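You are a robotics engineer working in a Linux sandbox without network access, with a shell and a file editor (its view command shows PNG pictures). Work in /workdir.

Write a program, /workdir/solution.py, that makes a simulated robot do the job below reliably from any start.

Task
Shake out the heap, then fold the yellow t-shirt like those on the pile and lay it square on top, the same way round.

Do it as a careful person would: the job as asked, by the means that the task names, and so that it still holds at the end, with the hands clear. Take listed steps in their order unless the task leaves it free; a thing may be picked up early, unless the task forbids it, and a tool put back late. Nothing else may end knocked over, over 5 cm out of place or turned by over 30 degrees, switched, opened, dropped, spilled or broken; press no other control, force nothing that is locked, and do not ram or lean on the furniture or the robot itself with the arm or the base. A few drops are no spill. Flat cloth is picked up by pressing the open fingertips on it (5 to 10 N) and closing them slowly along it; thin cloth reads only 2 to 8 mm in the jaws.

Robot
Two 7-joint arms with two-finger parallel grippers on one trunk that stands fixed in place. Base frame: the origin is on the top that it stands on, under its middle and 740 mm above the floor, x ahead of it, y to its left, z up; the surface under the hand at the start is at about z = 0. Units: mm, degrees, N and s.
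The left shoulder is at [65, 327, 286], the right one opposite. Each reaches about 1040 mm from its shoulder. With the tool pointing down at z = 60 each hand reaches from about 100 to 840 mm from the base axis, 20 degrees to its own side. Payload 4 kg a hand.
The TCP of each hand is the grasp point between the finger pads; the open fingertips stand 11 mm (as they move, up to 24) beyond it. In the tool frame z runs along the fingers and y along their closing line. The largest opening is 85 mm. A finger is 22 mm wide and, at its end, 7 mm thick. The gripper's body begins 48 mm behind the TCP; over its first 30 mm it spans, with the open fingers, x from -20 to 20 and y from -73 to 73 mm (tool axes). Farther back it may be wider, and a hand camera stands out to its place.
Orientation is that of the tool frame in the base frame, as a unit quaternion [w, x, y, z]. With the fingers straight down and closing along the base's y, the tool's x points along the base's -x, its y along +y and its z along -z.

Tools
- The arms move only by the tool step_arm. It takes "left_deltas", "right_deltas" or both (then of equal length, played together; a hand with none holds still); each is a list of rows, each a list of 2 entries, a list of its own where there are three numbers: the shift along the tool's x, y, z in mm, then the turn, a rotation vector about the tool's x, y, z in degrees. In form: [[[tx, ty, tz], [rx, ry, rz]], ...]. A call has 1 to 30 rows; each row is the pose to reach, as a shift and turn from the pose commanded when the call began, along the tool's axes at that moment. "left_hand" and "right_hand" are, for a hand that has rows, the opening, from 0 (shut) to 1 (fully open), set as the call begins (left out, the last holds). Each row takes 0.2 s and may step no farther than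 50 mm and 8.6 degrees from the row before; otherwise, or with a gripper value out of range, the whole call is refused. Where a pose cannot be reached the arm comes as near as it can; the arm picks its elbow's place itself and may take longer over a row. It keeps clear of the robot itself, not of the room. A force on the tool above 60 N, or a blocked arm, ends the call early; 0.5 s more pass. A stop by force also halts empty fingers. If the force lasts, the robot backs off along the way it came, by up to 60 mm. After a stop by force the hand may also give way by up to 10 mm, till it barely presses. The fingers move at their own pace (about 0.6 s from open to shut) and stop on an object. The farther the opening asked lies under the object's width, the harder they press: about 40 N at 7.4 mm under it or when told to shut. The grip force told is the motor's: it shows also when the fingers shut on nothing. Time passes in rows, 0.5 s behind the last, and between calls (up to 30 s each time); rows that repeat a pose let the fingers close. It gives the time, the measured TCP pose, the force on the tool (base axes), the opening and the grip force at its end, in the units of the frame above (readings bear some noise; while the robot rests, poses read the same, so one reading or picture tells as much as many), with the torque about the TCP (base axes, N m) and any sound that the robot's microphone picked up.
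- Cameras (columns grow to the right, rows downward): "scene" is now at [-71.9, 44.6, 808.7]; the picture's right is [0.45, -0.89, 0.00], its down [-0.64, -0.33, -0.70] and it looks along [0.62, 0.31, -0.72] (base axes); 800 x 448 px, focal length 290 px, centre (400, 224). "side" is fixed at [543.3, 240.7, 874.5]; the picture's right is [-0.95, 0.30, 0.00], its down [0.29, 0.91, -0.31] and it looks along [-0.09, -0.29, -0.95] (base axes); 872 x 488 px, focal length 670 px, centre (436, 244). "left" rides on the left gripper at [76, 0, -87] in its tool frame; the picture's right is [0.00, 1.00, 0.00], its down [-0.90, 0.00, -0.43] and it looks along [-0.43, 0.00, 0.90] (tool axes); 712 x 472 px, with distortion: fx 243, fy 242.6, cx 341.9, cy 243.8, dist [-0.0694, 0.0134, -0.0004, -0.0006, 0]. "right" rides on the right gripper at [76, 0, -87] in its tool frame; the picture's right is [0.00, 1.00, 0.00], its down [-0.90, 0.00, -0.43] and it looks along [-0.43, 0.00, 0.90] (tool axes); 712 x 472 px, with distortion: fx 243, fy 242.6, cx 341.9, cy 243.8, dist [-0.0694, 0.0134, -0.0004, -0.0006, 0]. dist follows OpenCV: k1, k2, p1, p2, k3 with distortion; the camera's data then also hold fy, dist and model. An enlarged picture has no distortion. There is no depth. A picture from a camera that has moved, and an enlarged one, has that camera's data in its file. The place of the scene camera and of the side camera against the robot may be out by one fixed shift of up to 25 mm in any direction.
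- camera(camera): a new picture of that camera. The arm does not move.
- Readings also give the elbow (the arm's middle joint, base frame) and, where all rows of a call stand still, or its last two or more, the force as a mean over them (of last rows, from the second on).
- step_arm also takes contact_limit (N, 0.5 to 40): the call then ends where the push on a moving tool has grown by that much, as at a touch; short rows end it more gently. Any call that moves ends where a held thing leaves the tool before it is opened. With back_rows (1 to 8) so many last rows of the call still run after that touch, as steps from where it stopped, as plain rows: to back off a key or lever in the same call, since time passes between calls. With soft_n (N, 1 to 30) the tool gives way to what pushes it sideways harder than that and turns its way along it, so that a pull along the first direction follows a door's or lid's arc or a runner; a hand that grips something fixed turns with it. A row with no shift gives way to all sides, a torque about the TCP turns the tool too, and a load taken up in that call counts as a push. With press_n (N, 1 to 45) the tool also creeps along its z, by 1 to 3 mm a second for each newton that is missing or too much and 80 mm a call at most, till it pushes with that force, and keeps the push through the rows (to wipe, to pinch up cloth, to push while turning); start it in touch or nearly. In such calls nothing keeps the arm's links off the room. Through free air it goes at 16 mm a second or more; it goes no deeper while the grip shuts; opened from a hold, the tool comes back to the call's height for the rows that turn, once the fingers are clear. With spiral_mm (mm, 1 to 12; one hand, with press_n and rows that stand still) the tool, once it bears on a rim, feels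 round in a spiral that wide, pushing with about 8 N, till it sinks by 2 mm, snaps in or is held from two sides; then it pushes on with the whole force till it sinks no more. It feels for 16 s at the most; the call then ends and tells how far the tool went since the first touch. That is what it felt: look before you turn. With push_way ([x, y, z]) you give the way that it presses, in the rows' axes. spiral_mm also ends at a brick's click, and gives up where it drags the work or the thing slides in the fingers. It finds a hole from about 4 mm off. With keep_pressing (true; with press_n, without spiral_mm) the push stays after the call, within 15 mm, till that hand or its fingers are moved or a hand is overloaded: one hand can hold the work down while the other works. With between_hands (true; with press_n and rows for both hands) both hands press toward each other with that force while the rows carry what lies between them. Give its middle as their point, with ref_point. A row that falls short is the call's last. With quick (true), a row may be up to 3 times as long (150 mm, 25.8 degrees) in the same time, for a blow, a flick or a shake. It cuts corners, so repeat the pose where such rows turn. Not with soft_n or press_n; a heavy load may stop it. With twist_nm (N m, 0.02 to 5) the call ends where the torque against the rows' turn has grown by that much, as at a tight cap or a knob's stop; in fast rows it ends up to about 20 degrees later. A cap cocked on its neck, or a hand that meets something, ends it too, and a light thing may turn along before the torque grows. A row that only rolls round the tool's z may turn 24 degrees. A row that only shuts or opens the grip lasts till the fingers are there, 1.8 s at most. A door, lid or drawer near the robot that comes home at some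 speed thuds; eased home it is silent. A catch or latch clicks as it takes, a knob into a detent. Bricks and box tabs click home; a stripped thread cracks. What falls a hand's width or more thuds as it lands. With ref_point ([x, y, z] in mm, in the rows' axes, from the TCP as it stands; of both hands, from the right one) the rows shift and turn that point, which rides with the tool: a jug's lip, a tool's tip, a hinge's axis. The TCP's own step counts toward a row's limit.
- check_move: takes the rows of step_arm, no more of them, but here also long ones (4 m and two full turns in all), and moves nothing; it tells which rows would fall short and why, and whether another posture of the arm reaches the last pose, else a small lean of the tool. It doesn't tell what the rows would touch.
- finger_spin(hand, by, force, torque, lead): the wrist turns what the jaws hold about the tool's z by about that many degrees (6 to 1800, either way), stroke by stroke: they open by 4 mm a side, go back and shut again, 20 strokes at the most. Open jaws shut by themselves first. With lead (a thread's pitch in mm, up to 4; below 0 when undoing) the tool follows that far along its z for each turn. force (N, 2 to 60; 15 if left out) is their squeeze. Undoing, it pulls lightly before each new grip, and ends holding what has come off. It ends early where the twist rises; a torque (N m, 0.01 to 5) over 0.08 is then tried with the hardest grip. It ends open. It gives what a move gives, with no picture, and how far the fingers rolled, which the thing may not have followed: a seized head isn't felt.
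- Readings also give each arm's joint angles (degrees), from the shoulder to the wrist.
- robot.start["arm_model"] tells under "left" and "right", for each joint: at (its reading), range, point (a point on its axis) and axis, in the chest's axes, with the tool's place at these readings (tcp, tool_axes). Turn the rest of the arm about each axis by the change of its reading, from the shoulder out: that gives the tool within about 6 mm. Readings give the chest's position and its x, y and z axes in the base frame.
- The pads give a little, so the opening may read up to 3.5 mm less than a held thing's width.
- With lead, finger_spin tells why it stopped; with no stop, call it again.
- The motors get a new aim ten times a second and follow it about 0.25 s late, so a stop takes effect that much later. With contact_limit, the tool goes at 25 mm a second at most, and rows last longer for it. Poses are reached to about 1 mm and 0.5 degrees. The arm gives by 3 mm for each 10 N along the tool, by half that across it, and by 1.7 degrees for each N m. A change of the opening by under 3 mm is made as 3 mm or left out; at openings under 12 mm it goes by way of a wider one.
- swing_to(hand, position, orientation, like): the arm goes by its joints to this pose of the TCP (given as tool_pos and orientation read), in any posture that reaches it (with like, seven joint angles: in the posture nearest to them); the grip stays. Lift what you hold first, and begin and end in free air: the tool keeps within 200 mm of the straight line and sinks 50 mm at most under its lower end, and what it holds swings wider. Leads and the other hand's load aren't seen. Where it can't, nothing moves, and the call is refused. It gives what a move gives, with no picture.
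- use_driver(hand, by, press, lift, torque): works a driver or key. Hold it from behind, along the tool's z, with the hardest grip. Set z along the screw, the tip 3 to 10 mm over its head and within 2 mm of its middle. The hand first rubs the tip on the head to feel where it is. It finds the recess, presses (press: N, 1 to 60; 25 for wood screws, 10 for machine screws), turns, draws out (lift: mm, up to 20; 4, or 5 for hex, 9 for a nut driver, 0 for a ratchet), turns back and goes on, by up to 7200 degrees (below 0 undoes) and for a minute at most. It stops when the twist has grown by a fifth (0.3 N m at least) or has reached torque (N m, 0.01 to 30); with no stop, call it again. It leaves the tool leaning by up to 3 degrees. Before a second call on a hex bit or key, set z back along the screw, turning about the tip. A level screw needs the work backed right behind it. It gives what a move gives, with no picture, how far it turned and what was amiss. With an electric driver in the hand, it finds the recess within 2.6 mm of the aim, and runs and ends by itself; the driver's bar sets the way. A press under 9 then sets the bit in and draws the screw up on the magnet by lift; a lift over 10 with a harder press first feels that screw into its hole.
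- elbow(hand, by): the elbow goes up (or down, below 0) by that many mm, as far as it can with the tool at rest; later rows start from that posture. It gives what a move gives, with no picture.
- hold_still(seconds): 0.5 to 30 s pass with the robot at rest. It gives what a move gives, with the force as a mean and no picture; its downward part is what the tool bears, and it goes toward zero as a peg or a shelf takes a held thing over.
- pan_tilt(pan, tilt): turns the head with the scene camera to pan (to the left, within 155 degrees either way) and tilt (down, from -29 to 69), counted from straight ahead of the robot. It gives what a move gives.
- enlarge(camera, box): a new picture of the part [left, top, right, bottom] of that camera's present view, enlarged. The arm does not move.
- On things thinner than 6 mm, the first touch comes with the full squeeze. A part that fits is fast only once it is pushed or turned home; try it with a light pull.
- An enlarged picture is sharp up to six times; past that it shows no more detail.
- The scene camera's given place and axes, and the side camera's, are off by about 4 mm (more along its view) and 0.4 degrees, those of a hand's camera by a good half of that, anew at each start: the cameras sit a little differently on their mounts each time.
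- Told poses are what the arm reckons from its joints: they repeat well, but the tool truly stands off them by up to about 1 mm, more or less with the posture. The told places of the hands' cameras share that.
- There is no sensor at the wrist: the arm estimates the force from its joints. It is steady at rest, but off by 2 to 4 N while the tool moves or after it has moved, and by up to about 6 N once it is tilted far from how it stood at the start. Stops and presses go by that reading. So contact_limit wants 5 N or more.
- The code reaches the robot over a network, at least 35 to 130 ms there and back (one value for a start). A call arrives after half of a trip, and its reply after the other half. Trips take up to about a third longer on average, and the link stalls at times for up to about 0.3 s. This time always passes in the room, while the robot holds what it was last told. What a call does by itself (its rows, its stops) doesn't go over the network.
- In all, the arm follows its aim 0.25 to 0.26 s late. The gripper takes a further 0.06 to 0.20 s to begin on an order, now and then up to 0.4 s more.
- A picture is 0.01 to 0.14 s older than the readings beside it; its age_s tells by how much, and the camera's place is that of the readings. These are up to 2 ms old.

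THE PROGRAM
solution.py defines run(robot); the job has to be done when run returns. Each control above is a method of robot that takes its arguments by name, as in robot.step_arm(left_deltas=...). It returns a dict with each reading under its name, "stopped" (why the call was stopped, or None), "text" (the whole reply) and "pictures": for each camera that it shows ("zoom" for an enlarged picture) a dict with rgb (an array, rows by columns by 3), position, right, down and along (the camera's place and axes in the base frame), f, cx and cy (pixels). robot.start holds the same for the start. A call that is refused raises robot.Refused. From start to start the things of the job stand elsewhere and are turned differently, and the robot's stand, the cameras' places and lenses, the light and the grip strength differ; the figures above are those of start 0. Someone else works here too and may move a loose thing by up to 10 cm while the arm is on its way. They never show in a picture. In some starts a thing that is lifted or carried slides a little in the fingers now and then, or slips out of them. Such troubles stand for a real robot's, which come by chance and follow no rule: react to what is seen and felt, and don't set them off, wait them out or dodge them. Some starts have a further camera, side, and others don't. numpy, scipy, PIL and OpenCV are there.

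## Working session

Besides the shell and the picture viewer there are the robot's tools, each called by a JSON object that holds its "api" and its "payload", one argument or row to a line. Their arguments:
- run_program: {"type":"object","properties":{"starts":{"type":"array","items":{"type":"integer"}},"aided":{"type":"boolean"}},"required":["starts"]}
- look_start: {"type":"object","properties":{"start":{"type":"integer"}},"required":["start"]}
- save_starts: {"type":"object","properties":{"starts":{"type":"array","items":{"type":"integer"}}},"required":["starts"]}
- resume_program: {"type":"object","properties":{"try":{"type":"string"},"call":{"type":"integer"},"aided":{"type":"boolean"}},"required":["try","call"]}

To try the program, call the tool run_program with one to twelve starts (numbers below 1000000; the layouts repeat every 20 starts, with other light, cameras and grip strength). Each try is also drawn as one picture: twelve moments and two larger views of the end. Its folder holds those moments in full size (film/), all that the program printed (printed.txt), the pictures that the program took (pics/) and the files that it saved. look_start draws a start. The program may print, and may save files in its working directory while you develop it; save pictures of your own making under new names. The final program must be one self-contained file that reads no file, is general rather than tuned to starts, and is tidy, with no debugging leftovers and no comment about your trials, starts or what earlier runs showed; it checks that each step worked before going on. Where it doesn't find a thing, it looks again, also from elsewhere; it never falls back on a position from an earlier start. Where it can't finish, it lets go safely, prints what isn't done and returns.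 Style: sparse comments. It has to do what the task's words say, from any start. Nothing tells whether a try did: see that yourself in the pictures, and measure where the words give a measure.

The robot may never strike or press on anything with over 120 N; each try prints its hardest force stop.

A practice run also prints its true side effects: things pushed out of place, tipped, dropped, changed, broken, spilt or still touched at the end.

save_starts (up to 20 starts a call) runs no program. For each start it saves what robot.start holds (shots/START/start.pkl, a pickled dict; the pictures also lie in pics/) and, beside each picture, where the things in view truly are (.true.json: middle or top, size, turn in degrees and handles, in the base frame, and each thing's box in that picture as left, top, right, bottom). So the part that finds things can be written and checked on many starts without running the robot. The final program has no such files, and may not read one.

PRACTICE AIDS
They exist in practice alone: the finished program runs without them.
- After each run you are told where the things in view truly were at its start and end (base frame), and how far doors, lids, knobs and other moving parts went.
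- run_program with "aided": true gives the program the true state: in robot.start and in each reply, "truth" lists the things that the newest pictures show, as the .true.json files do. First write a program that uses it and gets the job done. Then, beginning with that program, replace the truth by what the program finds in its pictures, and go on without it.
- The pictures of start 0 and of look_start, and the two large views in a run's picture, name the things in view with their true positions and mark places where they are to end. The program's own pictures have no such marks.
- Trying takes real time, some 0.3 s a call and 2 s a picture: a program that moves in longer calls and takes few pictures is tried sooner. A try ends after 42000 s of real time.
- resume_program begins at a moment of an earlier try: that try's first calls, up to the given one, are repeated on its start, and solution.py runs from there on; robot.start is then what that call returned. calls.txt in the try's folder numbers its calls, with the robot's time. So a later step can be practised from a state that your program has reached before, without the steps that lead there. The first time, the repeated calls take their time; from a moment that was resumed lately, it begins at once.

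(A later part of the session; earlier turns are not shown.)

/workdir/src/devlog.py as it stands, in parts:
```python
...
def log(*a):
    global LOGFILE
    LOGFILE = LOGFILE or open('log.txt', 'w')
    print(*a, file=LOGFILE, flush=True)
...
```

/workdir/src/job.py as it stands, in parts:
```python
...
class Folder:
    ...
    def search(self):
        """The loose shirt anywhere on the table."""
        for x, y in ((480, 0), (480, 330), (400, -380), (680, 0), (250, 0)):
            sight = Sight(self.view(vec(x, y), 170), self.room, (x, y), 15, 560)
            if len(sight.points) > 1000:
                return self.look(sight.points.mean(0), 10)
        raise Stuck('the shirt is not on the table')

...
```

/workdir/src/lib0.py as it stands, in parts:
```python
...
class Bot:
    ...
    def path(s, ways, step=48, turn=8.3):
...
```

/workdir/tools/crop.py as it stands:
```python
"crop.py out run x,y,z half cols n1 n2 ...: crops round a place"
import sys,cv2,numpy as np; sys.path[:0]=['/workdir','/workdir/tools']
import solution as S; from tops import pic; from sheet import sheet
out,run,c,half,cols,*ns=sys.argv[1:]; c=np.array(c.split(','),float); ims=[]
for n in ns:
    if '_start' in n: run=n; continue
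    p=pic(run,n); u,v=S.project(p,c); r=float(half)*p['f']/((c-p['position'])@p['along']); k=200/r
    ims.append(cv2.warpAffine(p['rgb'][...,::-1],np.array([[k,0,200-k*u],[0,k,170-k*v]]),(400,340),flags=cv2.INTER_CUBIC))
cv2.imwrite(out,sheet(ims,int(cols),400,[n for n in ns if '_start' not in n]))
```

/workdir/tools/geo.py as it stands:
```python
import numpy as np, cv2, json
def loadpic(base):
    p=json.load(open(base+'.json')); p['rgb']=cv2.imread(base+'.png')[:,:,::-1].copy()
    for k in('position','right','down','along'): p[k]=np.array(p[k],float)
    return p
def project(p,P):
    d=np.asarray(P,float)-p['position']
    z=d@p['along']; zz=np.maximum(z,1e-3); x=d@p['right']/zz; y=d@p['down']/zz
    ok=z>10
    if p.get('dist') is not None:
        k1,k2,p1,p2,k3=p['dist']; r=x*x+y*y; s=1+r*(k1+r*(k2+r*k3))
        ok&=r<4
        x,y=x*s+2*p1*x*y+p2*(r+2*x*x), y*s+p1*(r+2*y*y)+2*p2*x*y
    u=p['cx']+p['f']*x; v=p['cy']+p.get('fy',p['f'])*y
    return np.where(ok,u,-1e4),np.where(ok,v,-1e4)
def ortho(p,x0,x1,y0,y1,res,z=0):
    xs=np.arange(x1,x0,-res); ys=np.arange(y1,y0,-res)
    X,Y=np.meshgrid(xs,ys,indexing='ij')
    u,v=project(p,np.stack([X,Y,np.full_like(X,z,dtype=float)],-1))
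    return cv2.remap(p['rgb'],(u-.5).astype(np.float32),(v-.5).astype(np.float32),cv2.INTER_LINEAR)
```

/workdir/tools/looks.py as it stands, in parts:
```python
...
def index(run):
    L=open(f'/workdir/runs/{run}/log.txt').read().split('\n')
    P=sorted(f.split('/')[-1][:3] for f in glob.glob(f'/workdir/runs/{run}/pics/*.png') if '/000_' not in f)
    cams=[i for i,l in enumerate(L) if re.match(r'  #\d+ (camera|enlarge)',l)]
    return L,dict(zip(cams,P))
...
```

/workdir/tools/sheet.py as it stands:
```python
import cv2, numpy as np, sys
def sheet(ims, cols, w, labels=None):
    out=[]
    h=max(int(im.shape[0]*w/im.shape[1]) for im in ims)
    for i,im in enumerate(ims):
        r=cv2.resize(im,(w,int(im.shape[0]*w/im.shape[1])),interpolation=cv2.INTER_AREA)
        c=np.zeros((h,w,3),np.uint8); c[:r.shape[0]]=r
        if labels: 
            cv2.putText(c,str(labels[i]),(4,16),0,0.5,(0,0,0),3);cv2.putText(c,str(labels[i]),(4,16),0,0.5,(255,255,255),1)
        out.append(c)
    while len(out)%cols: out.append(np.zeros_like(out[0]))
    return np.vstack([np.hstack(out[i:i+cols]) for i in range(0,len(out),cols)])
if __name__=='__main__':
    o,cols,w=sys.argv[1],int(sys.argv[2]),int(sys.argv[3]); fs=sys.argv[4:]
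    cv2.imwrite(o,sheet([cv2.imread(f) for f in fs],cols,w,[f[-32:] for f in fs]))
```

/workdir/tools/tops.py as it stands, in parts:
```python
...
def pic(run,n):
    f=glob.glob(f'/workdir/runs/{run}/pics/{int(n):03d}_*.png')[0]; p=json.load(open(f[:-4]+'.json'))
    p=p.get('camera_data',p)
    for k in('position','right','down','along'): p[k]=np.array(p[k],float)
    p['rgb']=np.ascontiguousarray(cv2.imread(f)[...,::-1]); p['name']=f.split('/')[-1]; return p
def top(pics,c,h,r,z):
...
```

```bash
cd /workdir && cat tools/mock.py tools/sim.py; cat tools/env.py tools/layouts.py | head -60
```

```text
"Kinematic stand-in for the robot: checks row limits and reach."
import sys,pickle,numpy as np; sys.path.insert(0,'/workdir/src')
from lib0 import Arm,Rot
class Refused(Exception): pass
class Mock:
    Refused=Refused
    def __init__(s,i):
        s.start=pickle.load(open(f'/workdir/shots/{i}/start.pkl','rb'))
        import json
        T={}
        for c in ('scene','left','right'):
            for t in json.load(open(f'/workdir/shots/{i}/pics/000_{c}.true.json'))['things']: T[tuple(t['centre'])]=t
        s.start['truth']=list(T.values())
        s.A={h:Arm(s.start['arm_model'][h],np.array(s.start['chest position'])) for h in('left','right')}
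        s.q={h:np.radians(s.start[h+'_joint angles']) for h in s.A}; s.w={h:85. for h in s.A}; s.t=0; s.bad=[]; s.minsep=1e9
    def read(s,text=''):
        L={'time':round(s.t,1),'stopped':None,'text':'time'+text,'pictures':{}}
        for h,a in s.A.items():
            p,R,P,_=a.fk(s.q[h])
            L[h+'_tool_pos']=np.round(p,1).tolist(); L[h+'_orientation']=np.round(np.roll(Rot.from_matrix(R).as_quat(),1),3).tolist()
            L[h+'_ft_force']=[0,0,0]; L[h+'_grip_width']=s.w[h]; L[h+'_grip_force']=0; L[h+'_joint angles']=np.degrees(s.q[h]).round(1).tolist(); L[h+'_elbow']=P[3].tolist()
        return L
    def swing_to(s,hand,position,orientation,like=None):
        q,e=s.A[hand].ik(np.array(position),Rot.from_quat(np.roll(orientation,-1)),np.radians(like),200)
        if e>2: raise Refused('swing')
        if np.abs(np.degrees(q)-like).max()>8: print('like differs',np.degrees(q),like)
        s.q[hand]=q; s.t+=3; return s.read()
    def sep(s):
        pts={}
        for h,a in s.A.items():
            p,R,P,_=a.fk(s.q[h]); c=[]
            for A,B,r in((P[1],P[3],48),(P[3],P[5],45),(P[5],p-R[:,2]*110,45),(p-R[:,2]*110,p-R[:,2]*48,40),(p-R[:,2]*48,p,12)):
                c+=[np.r_[A+(B-A)*k,r] for k in np.linspace(0,1,8)]
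            c+=[np.r_[p+R@[76,0,-87],25],np.r_[p+R@[55,0,-160],30]]+[np.r_[p+R@[0,k*(25+s.w[h]*.35),-50],20] for k in(-1,1)]
            pts[h]=np.array(c)
        a,b=pts['left'],pts['right']
        d=(np.linalg.norm(a[:,None,:3]-b[None,:,:3],axis=2)-a[:,None,3]-b[None,:,3]).min()
        mast=np.array([[0,0,50],[40,0,100],[0,0,150]]+[[-z*.08,0,z] for z in range(200,850,50)])
        m=min((np.linalg.norm(c[:,None,:3]-mast[None],axis=2)-c[:,None,3]-45).min() for c in(a,b))
        return d,m
    def step_arm(s,**kw):
        hs=[h for h in s.A if h+'_deltas' in kw]; n=len(kw[hs[0]+'_deltas']); assert 1<=n<=30
        k=3 if kw.get('quick') else 1; txt=''
        assert not(kw.get('quick') and ('press_n' in kw or 'soft_n' in kw))
        base={h:s.A[h].fk(s.q[h])[:2] for h in hs}; prev={h:(np.zeros(3),Rot.identity()) for h in hs}
        for h in s.A:
            if h+'_hand' in kw: assert h in hs and 0<=kw[h+'_hand']<=1; s.w[h]=max(4.,85*kw[h+'_hand'])
        for i in range(n):
            dt=.2
            for h in hs:
                assert len(kw[h+'_deltas'])==n
                t,r=kw[h+'_deltas'][i]; t=np.array(t); r=Rot.from_rotvec(r,degrees=True)
                if np.linalg.norm(t-prev[h][0])>50*k or np.degrees((prev[h][1].inv()*r).magnitude())>8.6*k: raise Refused(f'row {i} {np.linalg.norm(t-prev[h][0])} {np.degrees((prev[h][1].inv()*r).magnitude())}')
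                prev[h]=(t,r); p,R=base[h]
                q0=s.q[h].copy(); q=q0.copy(); q[2]*=.8
                q,e=s.A[h].ik(p+R@t,Rot.from_matrix(R)*r,q)
                dt=max(dt,np.degrees(np.abs(q-q0)).max()/60); s.q[h]=q
                if e>3: txt+=f'\n{h} short row {i} by {e:.0f} q {np.degrees(q).round()}'
            s.t+=dt
            d,m=s.sep()
            if d<10 or m<10: txt+=f'\nrow {i} close: arms {d:.0f} mast {m:.0f}'
            if txt: break
        if txt: s.bad.append(txt)
        s.t+=.5; return s.read(txt)
    def pan_tilt(s,**kw): s.t+=1.5; return s.read()
    def hold_still(s,seconds): s.t+=seconds; return s.read()
    def camera(s,camera): return {'pictures':{camera:s.start['pictures'][camera]},'text':''}
    def enlarge(s,camera,box): return {'pictures':{'zoom':s.start['pictures'][camera]},'text':''}
"Kinematic robot + crude cloth + renderer: for logic and reach tests only."
import sys,numpy as np,cv2; sys.path[:0]=['/workdir','/workdir/tools']
import solution as S
from mock import Mock,Refused,Rot
from layouts import layout
class Sim(Mock):
    def __init__(s,i,slips=()):
        super().__init__(i%20); s.rng=np.random.default_rng(i); s.slips=list(slips); s.start.pop('truth')
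        (a,b),heap,piles=layout(i%20); m=i%20 in(6,16)
        s.N=np.array([S.way(45+90*k) for k in range(4)]); s.o=S.vec(a,900 if m else 800-b,800-a if m else 900,b)
        p=piles[0]; s.pile=S.Pile(*p['centre'][:2],p['yaw']+90,202,230,36)
        r=17.2; gx,gy=np.meshgrid(np.arange(-16,16),np.arange(0,28)); cells=[(x,y) for x,y in zip(gx.ravel(),gy.ravel()) if cv2.pointPolygonTest(S.OUTLINE.astype(np.float32),(float((x+.5)*r),float((y+.5)*r)),False)>0]
        idx={}; s.Q=np.array([[idx.setdefault((x+i_,y+j),len(idx)) for i_,j in((0,0),(1,0),(1,1),(0,1))] for x,y in cells])
        s.M=np.array(list(idx),float)*r
        E={tuple(sorted((q[i_],q[j]))) for q in s.Q for i_,j in((0,1),(1,2),(2,3),(3,0),(0,2),(1,3))}; s.E=np.array(list(E)); s.L=S.norm(s.M[s.E[:,0]]-s.M[s.E[:,1]])
        s.deg=np.bincount(s.E.ravel())[:,None]; c=s.M[s.Q].mean(1); s.ink=(np.abs(c[:,0])<45)&(c[:,1]>240)&(c[:,1]<335)&(np.arange(len(c))%2==0)
        ang=s.rng.uniform(0,6.3); R=np.array([[np.cos(ang),np.sin(ang)],[-np.sin(ang),np.cos(ang)]]); P=(s.M-s.rng.uniform((-100,120),(100,350)))@R
        tri=lambda v,w:np.abs((v+w)%(4*w)-2*w)-w
        s.X=np.c_[tri(P,72)+heap['centre'][:2],np.full(len(P),2.)]; s.V=np.zeros_like(s.X); s.stamp=s.rng.random(len(P))*.01; s.held={}; s.heap=True; s.film=[]; s.cheat=True; s.hung=False; s.pending=None
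        s.base={c:s.start['pictures'][c] for c in('scene','left','right')}; s.rays={}
    def support(s,X): return np.where((s.o-X[:,:2]@s.N.T).min(1)>0,np.where((s.pile.distance(X[:,:2])<0),36,0),-740)+2.
    def tipframe(s,h):
        p,R,_,_=s.A[h].fk(s.q[h]); return p+R[:,2]*24,R
    def cloth(s,T,prev):
        if s.heap and not s.held: return
        n=max(1,int(T*40)); dt=T/n; now={h:s.tipframe(h) for h in s.held}; a,b=s.E.T; N=len(s.X)
        for k in range(1,n+1):
            X0=s.X; s.V*=.88; s.V[:,2]-=9810*dt; X=X0+s.V*dt+np.c_[np.zeros((N,2)),s.rng.random(N)*.3]
            sup=s.support(X0); sup=np.where((X0[:,2]<-12),-738,sup)
            pins={h:(lambda f:f(prev.get(h,now[h]))*(1-k/n)+f(now[h])*k/n)(lambda t:t[0]+s.held[h][1]@t[1].T) for h in s.held}
            for it in range(10):
                for h,(ids,off,d,near) in s.held.items():
                    v=X-pins[h][near]; l=S.norm(v)+1e-9; X-=v*np.maximum(1-d*1.01/l,0)[:,None]; X[ids]=pins[h]
                v=X[b]-X[a]; l=S.norm(v)+1e-9; c=v*((1-s.L/l)*np.where(l>s.L,1,.35))[:,None]
                X+=np.stack([np.bincount(a,c[:,j],N)-np.bincount(b,c[:,j],N) for j in range(3)],1)/s.deg*1.3
                low=X[:,2]<sup; X[:,2]=np.maximum(X[:,2],sup)
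            con=X[:,2]<sup+1.5; dx=X[:,:2]-X0[:,:2]; l=S.norm(dx)+1e-9; X[con,:2]-=(dx*np.minimum(1,3/l)[:,None])[con]
            for h,(ids,off,d,near) in s.held.items():
                v=X-pins[h][near]; l=S.norm(v)+1e-9; X-=v*np.maximum(1-d*1.01/l,0)[:,None]; X[ids]=pins[h]
            s.V=(X-X0)/dt; s.V[con,:2]*=.3; s.X=X; s.stamp[X[:,2]>sup+7]=s.t+dt*k
    def close(s,h,w):
        t,R=s.tipframe(h); loc=(s.X-t)@R
        ids=np.flatnonzero((np.abs(loc[:,0])<13)&(np.abs(loc[:,1])<w/2+2)&(loc[:,2]<(70 if s.heap else 16))&(loc[:,2]>-30))
        if not len(ids): s.w[h]=0.; return
        if s.heap: ids=ids[np.argsort(-s.stamp[ids])[:1]]; s.heap=False
        off=np.c_[loc[ids,0],loc[ids,1]*.1,-np.maximum(w/2-np.abs(loc[ids,1]),0)]
        D=S.norm(s.M[:,None]-s.M[ids]); s.held[h]=(ids,off,D.min(1),D.argmin(1)); s.w[h]=4.
        if len(s.held)==2:
            hs=list(s.held); m=[s.M[s.held[h][0]].mean(0) for h in hs]; t=[s.tipframe(h)[0] for h in hs]
            s.side0=np.sign(((s.M-m[0])@S.across(S.unit(m[1]-m[0])))@((s.X-t[0])@np.cross(S.unit(t[1]-t[0]),S.UP)))
        S.log('      mock grip',h,s.M[ids].mean(0),len(ids))
    def ideal(s,laid=False):
        hs=list(s.held); m=[s.M[s.held[h][0]].mean(0) for h in hs]; t=[s.tipframe(h)[0] for h in hs]; d=s.M-m[0]
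        if len(hs)==1:
            r=S.norm(d); th=np.arctan2(d[:,1],d[:,0]); s.X=t[0]+np.c_[.15*r*np.cos(5*th),.15*r*np.sin(3*th),-.97*r]
        else:
            u=S.unit(m[1]-m[0]); a=d@u; b=d@S.across(u); U=S.unit(t[1]-t[0]); n=np.cross(U,S.UP)
            s.hung=not laid; s.stamp[:]=s.t; t0=(t[0]+t[1])/2-U*S.norm(m[1]-m[0])/2
            if laid:
                tr=np.sign((s.X-t0).mean(0)@n); bb=b*np.sign(b.mean()); bb=np.where(bb.min()>-75,bb-19,np.abs(bb)-19); s.X=t0+a[:,None]*U+bb[:,None]*n*tr; s.X[:,2]=s.support(s.X).clip(0); s.pending=s.X.copy(); s.stamp+=.001*np.sign(b)*s.side0*tr
            else: s.X=t0+a[:,None]*U-np.abs(b)[:,None]*S.UP+np.sign(b)[:,None]*n*3
        s.X[:,2]=np.maximum(s.X[:,2],2); s.V[:]=0
    def taut(s):
        if len(s.held)<2: return -1e9
        return S.norm(s.tipframe('left')[0]-s.tipframe('right')[0])-s.held['left'][2][s.held['right'][0]].min()
    def step_arm(s,**kw):
        hs=[h for h in s.A if h+'_deltas' in kw]; n=len(kw[hs[0]+'_deltas']); assert 1<=n<=30
        k=3 if kw.get('quick') else 1; txt=''; stop=None
        assert not(kw.get('quick') and ('press_n' in kw or 'contact_limit' in kw))
        base={h:s.A[h].fk(s.q[h])[:2] for h in hs}; prev={h:(np.zeros(3),Rot.identity()) for h in hs}; shut=[]
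        for h in s.A:
            if h+'_hand' in kw:
                assert h in hs and 0<=kw[h+'_hand']<=1
                if kw[h+'_hand']==0: shut.append(h)
                else: s.w[h]=85*kw[h+'_hand']; s.held.pop(h,None)
        if 'contact_limit' in kw and len(s.held)==2 and s.cheat:
            s.cheat=False; sg=s.rng.choice([-1,1]); P=[(sg*250,361),(-sg*160,17) if s.rng.random()<.75 else (-sg*250,361)]; s.rng.shuffle(P)
            for h,x in zip(list(s.held),P):
                ids=np.array([S.norm(s.M-x).argmin()]); D=S.norm(s.M[:,None]-s.M[ids]); s.held[h]=(ids,np.zeros((1,3)),D.min(1),D.argmin(1))
        for h in shut:
            if h not in s.held: s.close(h,s.w[h])
        for i in range(n):
            dt=.2; was={h:s.tipframe(h) for h in s.held}
            for h in hs:
                t,r=kw[h+'_deltas'][i]; t=np.array(t); r=Rot.from_rotvec(r,degrees=True); d=np.linalg.norm(t-prev[h][0])
                if d>50*k or np.degrees((prev[h][1].inv()*r).magnitude())>8.6*k: raise Refused(f'row {i} {d} {np.degrees((prev[h][1].inv()*r).magnitude())}')
                if 'contact_limit' in kw: dt=max(dt,d/25)
                prev[h]=(t,r); p,R=base[h]; q0=s.q[h].copy(); q=q0.copy(); q[2]*=.8
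                q,e=s.A[h].ik(p+R@t,Rot.from_matrix(R)*r,q); dt=max(dt,np.degrees(np.abs(q-q0)).max()/60); s.q[h]=q
                if e>3: txt+=f'\n{h} short row {i} by {e:.0f} q {np.degrees(q).round()}'
                tip=s.tipframe(h)[0]
                if s.pile.distance(tip[:2])<14 and tip[2]<40 or tip[2]<-6: txt+=f'\n{h} HITS at {tip}'
            s.cloth(min(dt,.3),was); s.t+=dt
            if any(s.tipframe(h)[0][2]>25 for h in s.held): s.pending=None
            d,m=s.sep()
            if (d<0 or m<0) and 'close' not in txt: txt+=f'\nrow {i} close: arms {d:.0f} mast {m:.0f}'
            if 'contact_limit' in kw and s.taut()>-22: stop='touch'; s.ideal(); break
            if 'contact_limit' in kw and len(hs)==1 and not s.held and s.w[hs[0]]==0 and s.pile.distance(s.tipframe(hs[0])[0][:2])<0 and s.tipframe(hs[0])[0][2]<41:
                h=hs[0]; p,R=s.A[h].fk(s.q[h])[:2]; s.q[h],_=s.A[h].ik(S.vec(p[:2],65),Rot.from_matrix(R),s.q[h]); stop='touch'; txt=''; break
            if s.taut()>90: txt+=f'\nTORN {s.taut():.0f}'; s.held.pop('left'); s.w['left']=0.
            if s.slips and s.t>s.slips[0] and s.held: s.slips.pop(0); h=s.rng.choice(list(s.held)); s.held.pop(h); s.w[h]=0.; stop='left the tool'; break
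        if len(s.held)==1 and s.tipframe(next(iter(s.held)))[0][2]>380: s.ideal(); s.cheat=True
        if len(s.held)==2 and kw.get('quick') and not s.hung and min(s.tipframe(h)[0][2] for h in s.held)>230 and S.norm((s.tipframe('left')[0]-s.tipframe('right')[0]))>230 and not s.cheat: s.hung=True
        if len(s.held)==2 and s.hung and max(s.tipframe(h)[0][2] for h in s.held)<15: s.ideal(True)
        felt=None
        if 'press_n' in kw and len(hs)==1 and not s.held and s.w[hs[0]]==0 and s.pile.distance(s.tipframe(hs[0])[0][:2])<0:
            felt=h=hs[0]; p,R=s.A[h].fk(s.q[h])[:2]; s.q[h],_=s.A[h].ik(S.vec(p[:2],65),Rot.from_matrix(R),s.q[h])
        if txt: s.bad.append((round(s.t),txt))
        s.cloth(.5,{}); s.t+=.5; L=s.read(txt); L['stopped']=stop
        if felt: L[felt+'_ft_force']=[0,0,4.5]
        return L
    def check_move(s,**kw):
        q0=dict(s.q); base={h:s.A[h].fk(s.q[h])[:2] for h in s.A}; bad=False
        for i in range(len(kw['left_deltas'])):
            for h in s.A:
                t,r=kw[h+'_deltas'][i]; p,R=base[h]; q=s.q[h].copy(); q[2]*=.8
                s.q[h],e=s.A[h].ik(p+R@t,Rot.from_matrix(R)*Rot.from_rotvec(r,degrees=True),q); bad|=e>3
            bad|=min(s.sep())<0
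        s.q=q0; return {'text':'short' if bad else 'every row is in reach'}
    def render(s,pic,cam):
        H,W=pic['rgb'].shape[:2]
        if cam not in s.rays:
            uv=np.stack(np.meshgrid(np.arange(W)+.5,np.arange(H)+.5),-1).reshape(-1,1,2).astype(np.float32)
            K=np.array([[pic['f'],0,pic['cx']],[0,pic.get('fy',pic['f']),pic['cy']],[0,0,1]]); s.rays[cam]=cv2.undistortPoints(uv,K,np.array([0]*5 if pic.get('dist') is None else pic['dist'],float)).reshape(H,W,2)
        r=s.rays[cam]; C=np.array(pic['position']); D=r[...,:1]*pic['right']+r[...,1:]*pic['down']+pic['along']; at=lambda z:C[:2]+D[...,:2]*((z-C[2])/np.minimum(D[...,2:],-1e-3))
        im=np.where(((s.o-at(0)@s.N.T).min(-1)>0)[...,None],[200,203,200],s.rng.normal(0,12,(H,W,1))+[150,125,130]).clip(0,255).astype(np.uint8)
        for z in(8,22,36): im[s.pile.distance(at(z))<0]=(235,175,40)
        l=s.pile.frame.local(at(36)); im[(S.norm(l-(0,-50))<32)&(np.sin(l[...,0]/3)>0)]=(150,140,100)
        u,v=S.project(pic,s.X); P=s.X[s.Q]; nrm=np.cross(P[:,2]-P[:,0],P[:,3]-P[:,1]); front=((C-P[:,0])*nrm).sum(1)>0
        for j in np.argsort(np.maximum(P[:,:,2].mean(1)-s.support(P[:,0])-7,0)*1e3+s.stamp[s.Q].max(1)):
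            q=s.Q[j]
            if u[q].min()<-2000 or P[j,0,2]<-100: continue
            cv2.fillConvexPoly(im,(np.c_[u[q]-.5,v[q]-.5]*8).astype(np.int32),(130,130,110) if front[j] and s.ink[j] else (240,180,42) if front[j] else (232,172,40),8,3)
        im[S.own_gripper(pic)]=30; return cv2.GaussianBlur(im,(0,0),.7)
    def camera(s,camera):
        pic=dict(s.base[camera])
        if s.pending is not None: s.X=s.pending; s.pending=None
        for k in('position','right','down','along'): pic[k]=np.array(pic[k],float)
        if camera!='scene':
            p,R,_,_=s.A[camera].fk(s.q[camera]); pic.update(position=p+R@[76,0,-87],right=R@[0,1,0],down=R@[-.903,0,-.43],along=R@[-.43,0,.903])
        pic['rgb']=s.render(pic,camera)
        if camera!='right':
            top=dict(position=S.vec(380,100,1500),right=S.vec(0,-1,0),down=S.vec(-1,0,0),along=S.vec(0,0,-1),f=380,cx=150,cy=130,rgb=np.zeros((260,300,3),np.uint8)); s.film.append((round(s.t),s.render(top,'top')[...,::-1]))
        return {'pictures':{camera:pic},'text':''}
if __name__=='__main__':
    import os,traceback; from sheet import sheet
    for a in sys.argv[1:]:
        i,*slips=map(int,a.split(',')); os.makedirs(f'/tmp/m{i}',exist_ok=True); os.chdir(f'/tmp/m{i}'); S.LOGFILE=None; S.DUMPS[0]=0; S.SNAP=False; m=Sim(i,slips)
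        try: S.run(m)
        except Exception: traceback.print_exc(limit=-4)
        cv2.imwrite('film.png',sheet([f for _,f in m.film],6,300,[t for t,_ in m.film])); l=m.pile.frame.local(m.X[:,:2])
        print(i,'t',round(m.t),'box',l.min(0),l.max(0),'neck',l[S.norm(m.M-(0,450)).argmin()],[x.strip() for x in open('log.txt') if 'LOST' in x],str(m.bad)[:400],flush=True)
import sys,pickle,json,time,glob,re; sys.path.insert(0,'/workdir/tools')
from sheet import sheet
from geo import loadpic
import os
exec(''.join(open(f'/workdir/src/{f}.py').read() for f in ('head','vision','motion','room','shirt') if os.path.exists(f'/workdir/src/{f}.py')))
np.set_printoptions(precision=0, suppress=True, linewidth=200)
def top(pic,g,z=3):
    rgb,seen=sample(pic,g.at(z)); rgb[~seen]=0; return rgb[:,:,::-1].copy()
import json,numpy as np
TAB={0:(659,535),1:(762,477),2:(812,382),3:(717,390),4:(470,529),5:(462,527),6:(527,767),7:(710,424),8:(470,537),9:(770,377),10:(775,479),11:(720,429),12:(662,532),13:(712,437),14:(462,532),15:(663,530),16:(477,662),17:(462,537),18:(708,382),19:(815,332)}
def layout(i):
    T={}
    import glob
    for f in glob.glob(f'/workdir/shots/{i}/pics/000_*.true.json'):
        for t in json.load(open(f))['things']: T[tuple(t['centre'])]=t
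    heap=[t for t in T.values() if 'own_corners' in t][0]
    piles=sorted([t for t in T.values() if 'yaw' in t],key=lambda t:-t['centre'][2])
    return TAB[i],heap,piles
```

```bash
cd /workdir && grep -n 'TRUE' runs/014_start124/log.txt runs/014_start129/log.txt | cut -c1-120; grep -n 't=2[7-9][0-9]\|t=30[0-9]' runs/014_start124/log.txt | cut -c1-230; ls runs/014_start124/pics | grep png | tail -32 | tr '\n' ' '
```

```text
runs/014_start124/log.txt:1:   TRUE PILE [([188.0, 134.0], 18.0)]
runs/014_start124/log.txt:81:   TRUE PILE [([188.0, 135.0], 18.0)]
runs/014_start124/log.txt:200:   TRUE PILE [([155.0, 145.0], 19.0)]
runs/014_start129/log.txt:1:   TRUE PILE [([315.0, 524.0], 40.0)]
runs/014_start129/log.txt:190:   TRUE PILE [([309.0, 531.0], 40.0)]
185:  #151 t=271.3 take_pair/pinch 5 L[330. 168. 264.] F[-1. -1.  0.] w44.2 q[ 30.   4.  -1. 111.   0.  65.  16.] R[ 588. -113.  115.] F[-0.  0. -0.] w44.2 q[-127.  -78.  -81.   73.   99. -102.  -25.]  
187:  #152 t=272.9 take_pair/pinch 4 L[329. 169.  83.] F[-0. -3.  0.] w44.2 q[ 30.  24.  -2. 129.   2.  28.  15.] R[ 590. -112.   82.] F[-0. -0. -0.] w44.2 q[-127.  -81.  -83.   75.   97.  -99.  -24.]  
188:  #153 t=276.3 take_pair/pinch 2 L[330. 169.  30.] F[ 1. -1.  2.] w44.2 q[ 30.  32.  -1. 131.   2.  16.  15.] R[ 589. -111.   30.] F[0. 0. 2.] w44.2 q[-127.  -85.  -86.   77.   94.  -95.  -24.]  
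189:  #154 t=277.3 take_pair/pinch 2 L[330. 169.  27.] F[ 1. -2.  1.] w44.2 q[ 30.  33.  -1. 131.   2.  16.  15.] R[ 589. -112.   26.] F[0. 0. 2.] w44.2 q[-127.  -85.  -86.   77.   94.  -95.  -24.]  
190:  #155 t=279.1 take_pair/pinch 3 L[330. 169.  26.] F[-1. -2.  3.] w3.5 q[ 29.  33.  -1. 131.   2.  16.  15.] R[ 589. -112.   26.] F[ 0. -0.  7.] w4.8 q[-126.  -85.  -86.   77.   94.  -95.  -24.]  
191:  #156 t=280.0 take_pair/pinch 1 L[329. 169.  32.] F[ 0. -1. -2.] w3.5 q[ 30.  32.  -1. 131.   2.  17.  15.] R[ 588. -113.   31.] F[ 0.  1. -0.] w4.5 q[-127.  -85.  -86.   76.   94.  -96.  -24.]  
192:  #157 t=283.4 spread/carry 12 L[542. 119. 491.] F[-1. -2.  1.] w3.5 q[ 18.  27. -12.  38.   7. 105.  88.] R[ 392. -214.  491.] F[ 0.  0. -1.] w4.5 q[-109.  -29.  -74.   65.  146. -118.  -96.]  
193:  #158 t=285.8 spread/stretch 5 L[557. 148. 491.] F[-1. -6. -0.] w3.5 q[ 15.  28. -12.  36.   7. 106.  92.] R[ 378. -242.  490.] F[0. 5. 0.] w4.5 q[-107.  -27.  -71.   69.  149. -116.  -92.] STOP stopped in row 2 (right hand):
194:  #159 t=290.6 spread/shake 10 L[554. 142. 490.] F[-1. -5.  0.] w3.5 q[ 16.  28. -13.  38.   8. 105.  91.] R[ 381. -236.  491.] F[ 1.  3. -0.] w4.5 q[-106.  -24.  -78.   67.  153. -114.  -98.]  
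196:  #161 t=292.5 spread/stretch 4 L[559. 153. 492.] F[-2. -6.  0.] w3.5 q[ 14.  28. -14.  37.   7. 106.  93.] R[ 375. -248.  491.] F[2. 4. 0.] w4.5 q[-104.  -22.  -77.   69.  155. -113.  -97.] STOP stopped in row 2 (right hand):
198:  #162 t=294.1 advance/spread 4 L[747.  60. 452.] F[-1. -4.  0.] w3.5 q[ 18.  42. -12.  28.  11.  78.  92.] R[ 575. -332.  456.] F[0. 4. 0.] w4.5 q[-158.  -39. -104.   40.  134. -116.  -90.]  
199:  #163 t=298.7 advance/spread 15 L[330. 247.  30.] F[-0. -4.  0.] w3.5 q[ 11.  31.  -7. 137.  16.  12.  83.] R[ 154. -130.   33.] F[2. 2. 1.] w4.5 q[ -80.  -41. -126.  138.  126.  -38. -116.]  
202:  #165 t=300.2 spread/release 1 L[331. 252.  34.] F[-1. -3. -1.] w36.5 q[ 11.  30.  -7. 136.  16.  14.  84.] R[ 152. -126.   33.] F[ 1. -0.  0.] w36.5 q[ -80.  -41. -126.  138.  127.  -39. -117.]  
203:  #166 t=302.3 spread/release 3 L[292. 269. 127.] F[-0. -2. -0.] w36.5 q[ -1.  11. -18. 137.   6.  33.  94.] R[ 113. -112.  127.] F[-1. -0. -1.] w36.5 q[ -48.  -23. -103.  137.  147.  -44. -145.]  
204:  #167 t=305.6 look/view 6 L[374. 135. 424.] F[-0. -2. -1.] w85.1 q[24.  3. -8. 82.  0. 88. -1.] R[ 370. -188.  425.] F[-1.  1. -1.] w85.1 q[ -75.   -5.  -90.   85.  174.  -89. -170.]  
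209:  #170 t=308.4 withdraw 5 L[321. 480. 405.] F[-0. -1.  1.] w85.1 q[-6. -3. 23. 91.  1. 92. -1.]  
019_right.png 026_side.png 029_side.png 031_side.png 032_left.png 043_side.png 046_side.png 049_right.png 062_side.png 069_side.png 071_right.png 082_side.png 088_side.png 092_right.png 105_side.png 107_side.png 109_right.png 121_side.png 125_side.png 130_right.png 143_side.png 151_side.png 154_side.png 156_side.png 157_left.png 168_side.png 173_side.png 177_left.png 195_side.png 200_side.png 204_left.png 205_right.png 
```

```bash
cd /workdir && python3 tools/crop.py v/c.png 014_start124 300,100,50 420 3 195 200 014_start129 182 186 && python3 -c "
import cv2,numpy as np
a=[cv2.imread('runs/014_start124/pics/%s_side.png'%n) for n in ('195','200')]
cv2.imwrite('v/c.png',np.hstack(a))"
```

```text
(no output)
```

View /workdir/v/c.png

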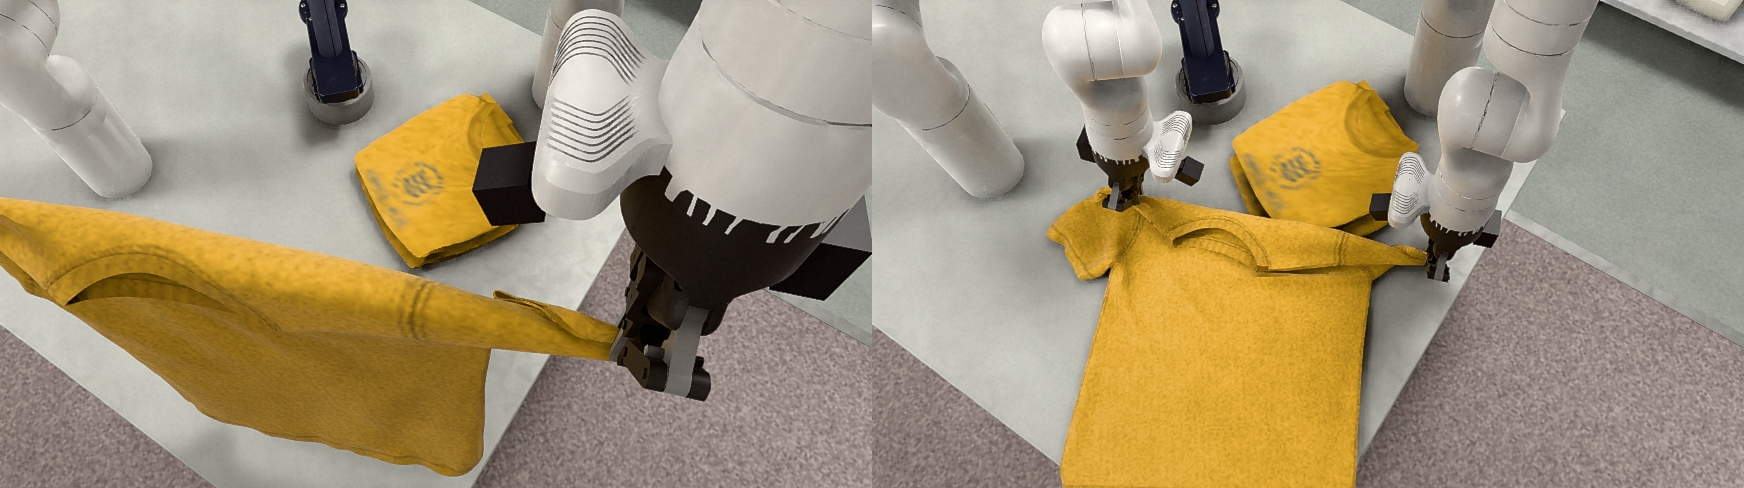

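```bash
cd /workdir && cat tools/fits.py tools/lays.py; ls runs/011_start100 runs/014_start120; grep -c sight runs/011_*/log.txt
```

```text
"draws the shirt fit on real lays"
import sys,time; sys.path[:0]=['/workdir','/workdir/tools']
from lays import *; import cv2; from sheet import sheet
def show(cases,out,cols=4):
  ims=[];lab=[]
  for name,pics,r,f,sp,t in cases:
    msgs=[]; S.log=lambda *a: msgs.append(' '.join(map(str,a)).strip())
    t0=time.time(); s=S.Sight(pics,r,f(190,0),3); t1=time.time(); sh=S.Shirt(s,f,sp); t2=time.time(); H=sh.holds(); op=sh.lies_open(); up=sh.face_up()
    g=S.Grid((190,0),360,1.8); pl=f.origin+g.xy@f.axes
    best=np.full(pl.shape[:2],np.inf); im=np.zeros(pl.shape[:2]+(3,),np.uint8)
    for p in pics:
        P=np.dstack([pl,np.full(pl.shape[:2],3)]); rgb,seen=S.sample(p,P); seen&=S.sample(p,P,S.own_gripper(p).astype(np.uint8))[0]==0; a=S.norm(pl-p['position'][:2]); k=seen&(a<best); best[k]=a[k]; im[k]=rgb[k][:,::-1]
    im[s.read(s.known,pl)==0]//=2; px=lambda q:g.cell(f.local(q)).astype(np.int32)
    E=S.FLAT.edge; d=sh.hung.local(E)[:,0]
    for q in px(sh.frame.place(E[d>0])): cv2.circle(im,tuple(q.tolist()),0,(0,0,255),-1)
    for q in px(sh.frame.place(sh.mirrored(E[d<=0]))): cv2.circle(im,tuple(q.tolist()),0,(255,0,0),-1)
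    for k,q in enumerate([] if t is None else t): cv2.circle(im,tuple(px(q[:2]).tolist()),3,[(255,0,0),(255,0,0),(0,0,255),(0,0,255),(0,160,0)][k],-1)
    for n,side,q,inw,flat in H: cv2.putText(im,n[:2],tuple((px(q)+[5,-3]).tolist()),0,.4,(0,0,0)); cv2.drawMarker(im,tuple(px(q).tolist()),(0,0,0) if flat else (255,0,255),markerSize=9)
    ims.append(im); lab.append(f'{name} {sp:.0f} fit {sh.fit:.2f} open {int(op)} up {int(up)}'); print(name,sh.grips,msgs,round(t1-t0,1),round(t2-t1,1))
  cv2.imwrite(out,sheet(ims,cols,401,lab))
if __name__=='__main__': show(old(),'/workdir/v/a.png')
"real lays as test cases: (name, pics, room, frame, span, truth)"
import sys,re,glob,pickle,ast,numpy as np; sys.path[:0]=['/workdir','/workdir/tools']
import solution as S
from tops import pic
from layouts import layout
class R: start=pickle.load(open('/workdir/shots/0/start.pkl','rb'))
def room(i):
    (a,b),heap,piles=layout(i%20); m=i%20 in(6,16); p=piles[0]
    r=S.Room((np.array([S.way(45+90*k) for k in range(4)]),S.vec(a,900 if m else 800-b,800-a if m else 900,b)),S.Arms(R))
    r.put_pile(S.Pile(*p['centre'][:2],p['yaw']+90,203,228,38)); return r
def old():
    out=[]
    for i,prs in {12:[(67,68),(105,106)],4:[(65,66),(104,105)],2:[(66,67),(104,105)],7:[(66,67),(105,106)],18:[(84,85),(121,122)],0:[(67,68),(93,94)]}.items():
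        L=open(f'/workdir/runs/007_start{i}/log.txt').read().split('\n'); cases=[]
        for k,l in enumerate(L):
            if 'shirt fit' in l:
                lay=[x for x in L[:k] if re.search(r'/lay \d',x)][-2:]; tr=[x for x in L[:k] if 'truth' in x][-1]
                (l0,r0),(l1,r1)=[[np.array(v.split(),float) for v in re.findall(r' [LR]\[([^\]]*)\]',x)] for x in lay]
                y=S.unit((l1-r1)[:2]); x=S.across(y); x*=np.sign(x@(l0+r0-l1-r1)[:2])
                a,b=re.search(r'truth (\[\[.*?\]\]) (\[.*?\])',tr).groups()
                cases.append((S.Frame((l1+r1)[:2]/2,x,y),S.norm((l1-r1)[:2]),np.array(ast.literal_eval(a)+[ast.literal_eval(b)],float)))
        for pr,(f,sp,t) in zip(prs,cases): out.append((f'{i}:{pr[0]}',[pic(f'007_start{i}',n) for n in pr],room(i),f,sp,t))
    return out
runs/011_start100:
calls.txt
film
film.png
log.txt
pics
printed.txt
sight01.png
sight02.png
sight03.png
sight04.png
sight05.png
sight06.png
solution.py

runs/014_start120:
calls.txt
film
film.png
log.txt
pics
printed.txt
sight01.png
sight02.png
sight03.png
sight04.png
sight05.png
sight06.png
sight07.png
sight08.png
sight09.png
sight10.png
sight11.png
sight12.png
sight13.png
solution.py
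runs/011_start100/log.txt:6
runs/011_start101/log.txt:9
runs/011_start103/log.txt:10
runs/011_start105/log.txt:9
runs/011_start106/log.txt:9
runs/011_start109/log.txt:5
```

```bash
cd /workdir && cat > /tmp/nk.py <<'E'
import sys; sys.path[:0]=['/workdir','/workdir/tools']
import numpy as np,cv2,solution as S
from tops import pic,top
from sheet import sheet
import looks,re
ims=[];lab=[]
for run,ns in [('014_start120','092'),('014_start124','177'),('014_start124','204,205'),('014_start129','070'),('014_start132','128'),('014_start132','148,149'),('014_start132','186'),('014_start120','113,114')]:
    P=[pic(run,n) for n in ns.split(',')]
    L,I=looks.index(run); i=[k for k,v in I.items() if v==ns[-3:]][0]
    m=next(filter(None,(re.search(r'sight \d+ \[\s*(\S+)\s+(\S+)\]',x) for x in L[i:i+8])))
    im=top(P,[float(m[1]),float(m[2])],300,1.25,4)
    g=np.log(im[...,2].astype(np.float32)+5); r=cv2.GaussianBlur(g,(0,0),5)-cv2.GaussianBlur(g,(0,0),1.2)
    ims+= [im, np.dstack([np.clip(200-r*2000,0,255).astype(np.uint8)]*3)]; lab+=[run[9:]+' '+ns,'']
cv2.imwrite('/workdir/v/c.png',sheet(ims,4,481,lab))
E
python3 /tmp/nk.py
```

```text
(no output)
```

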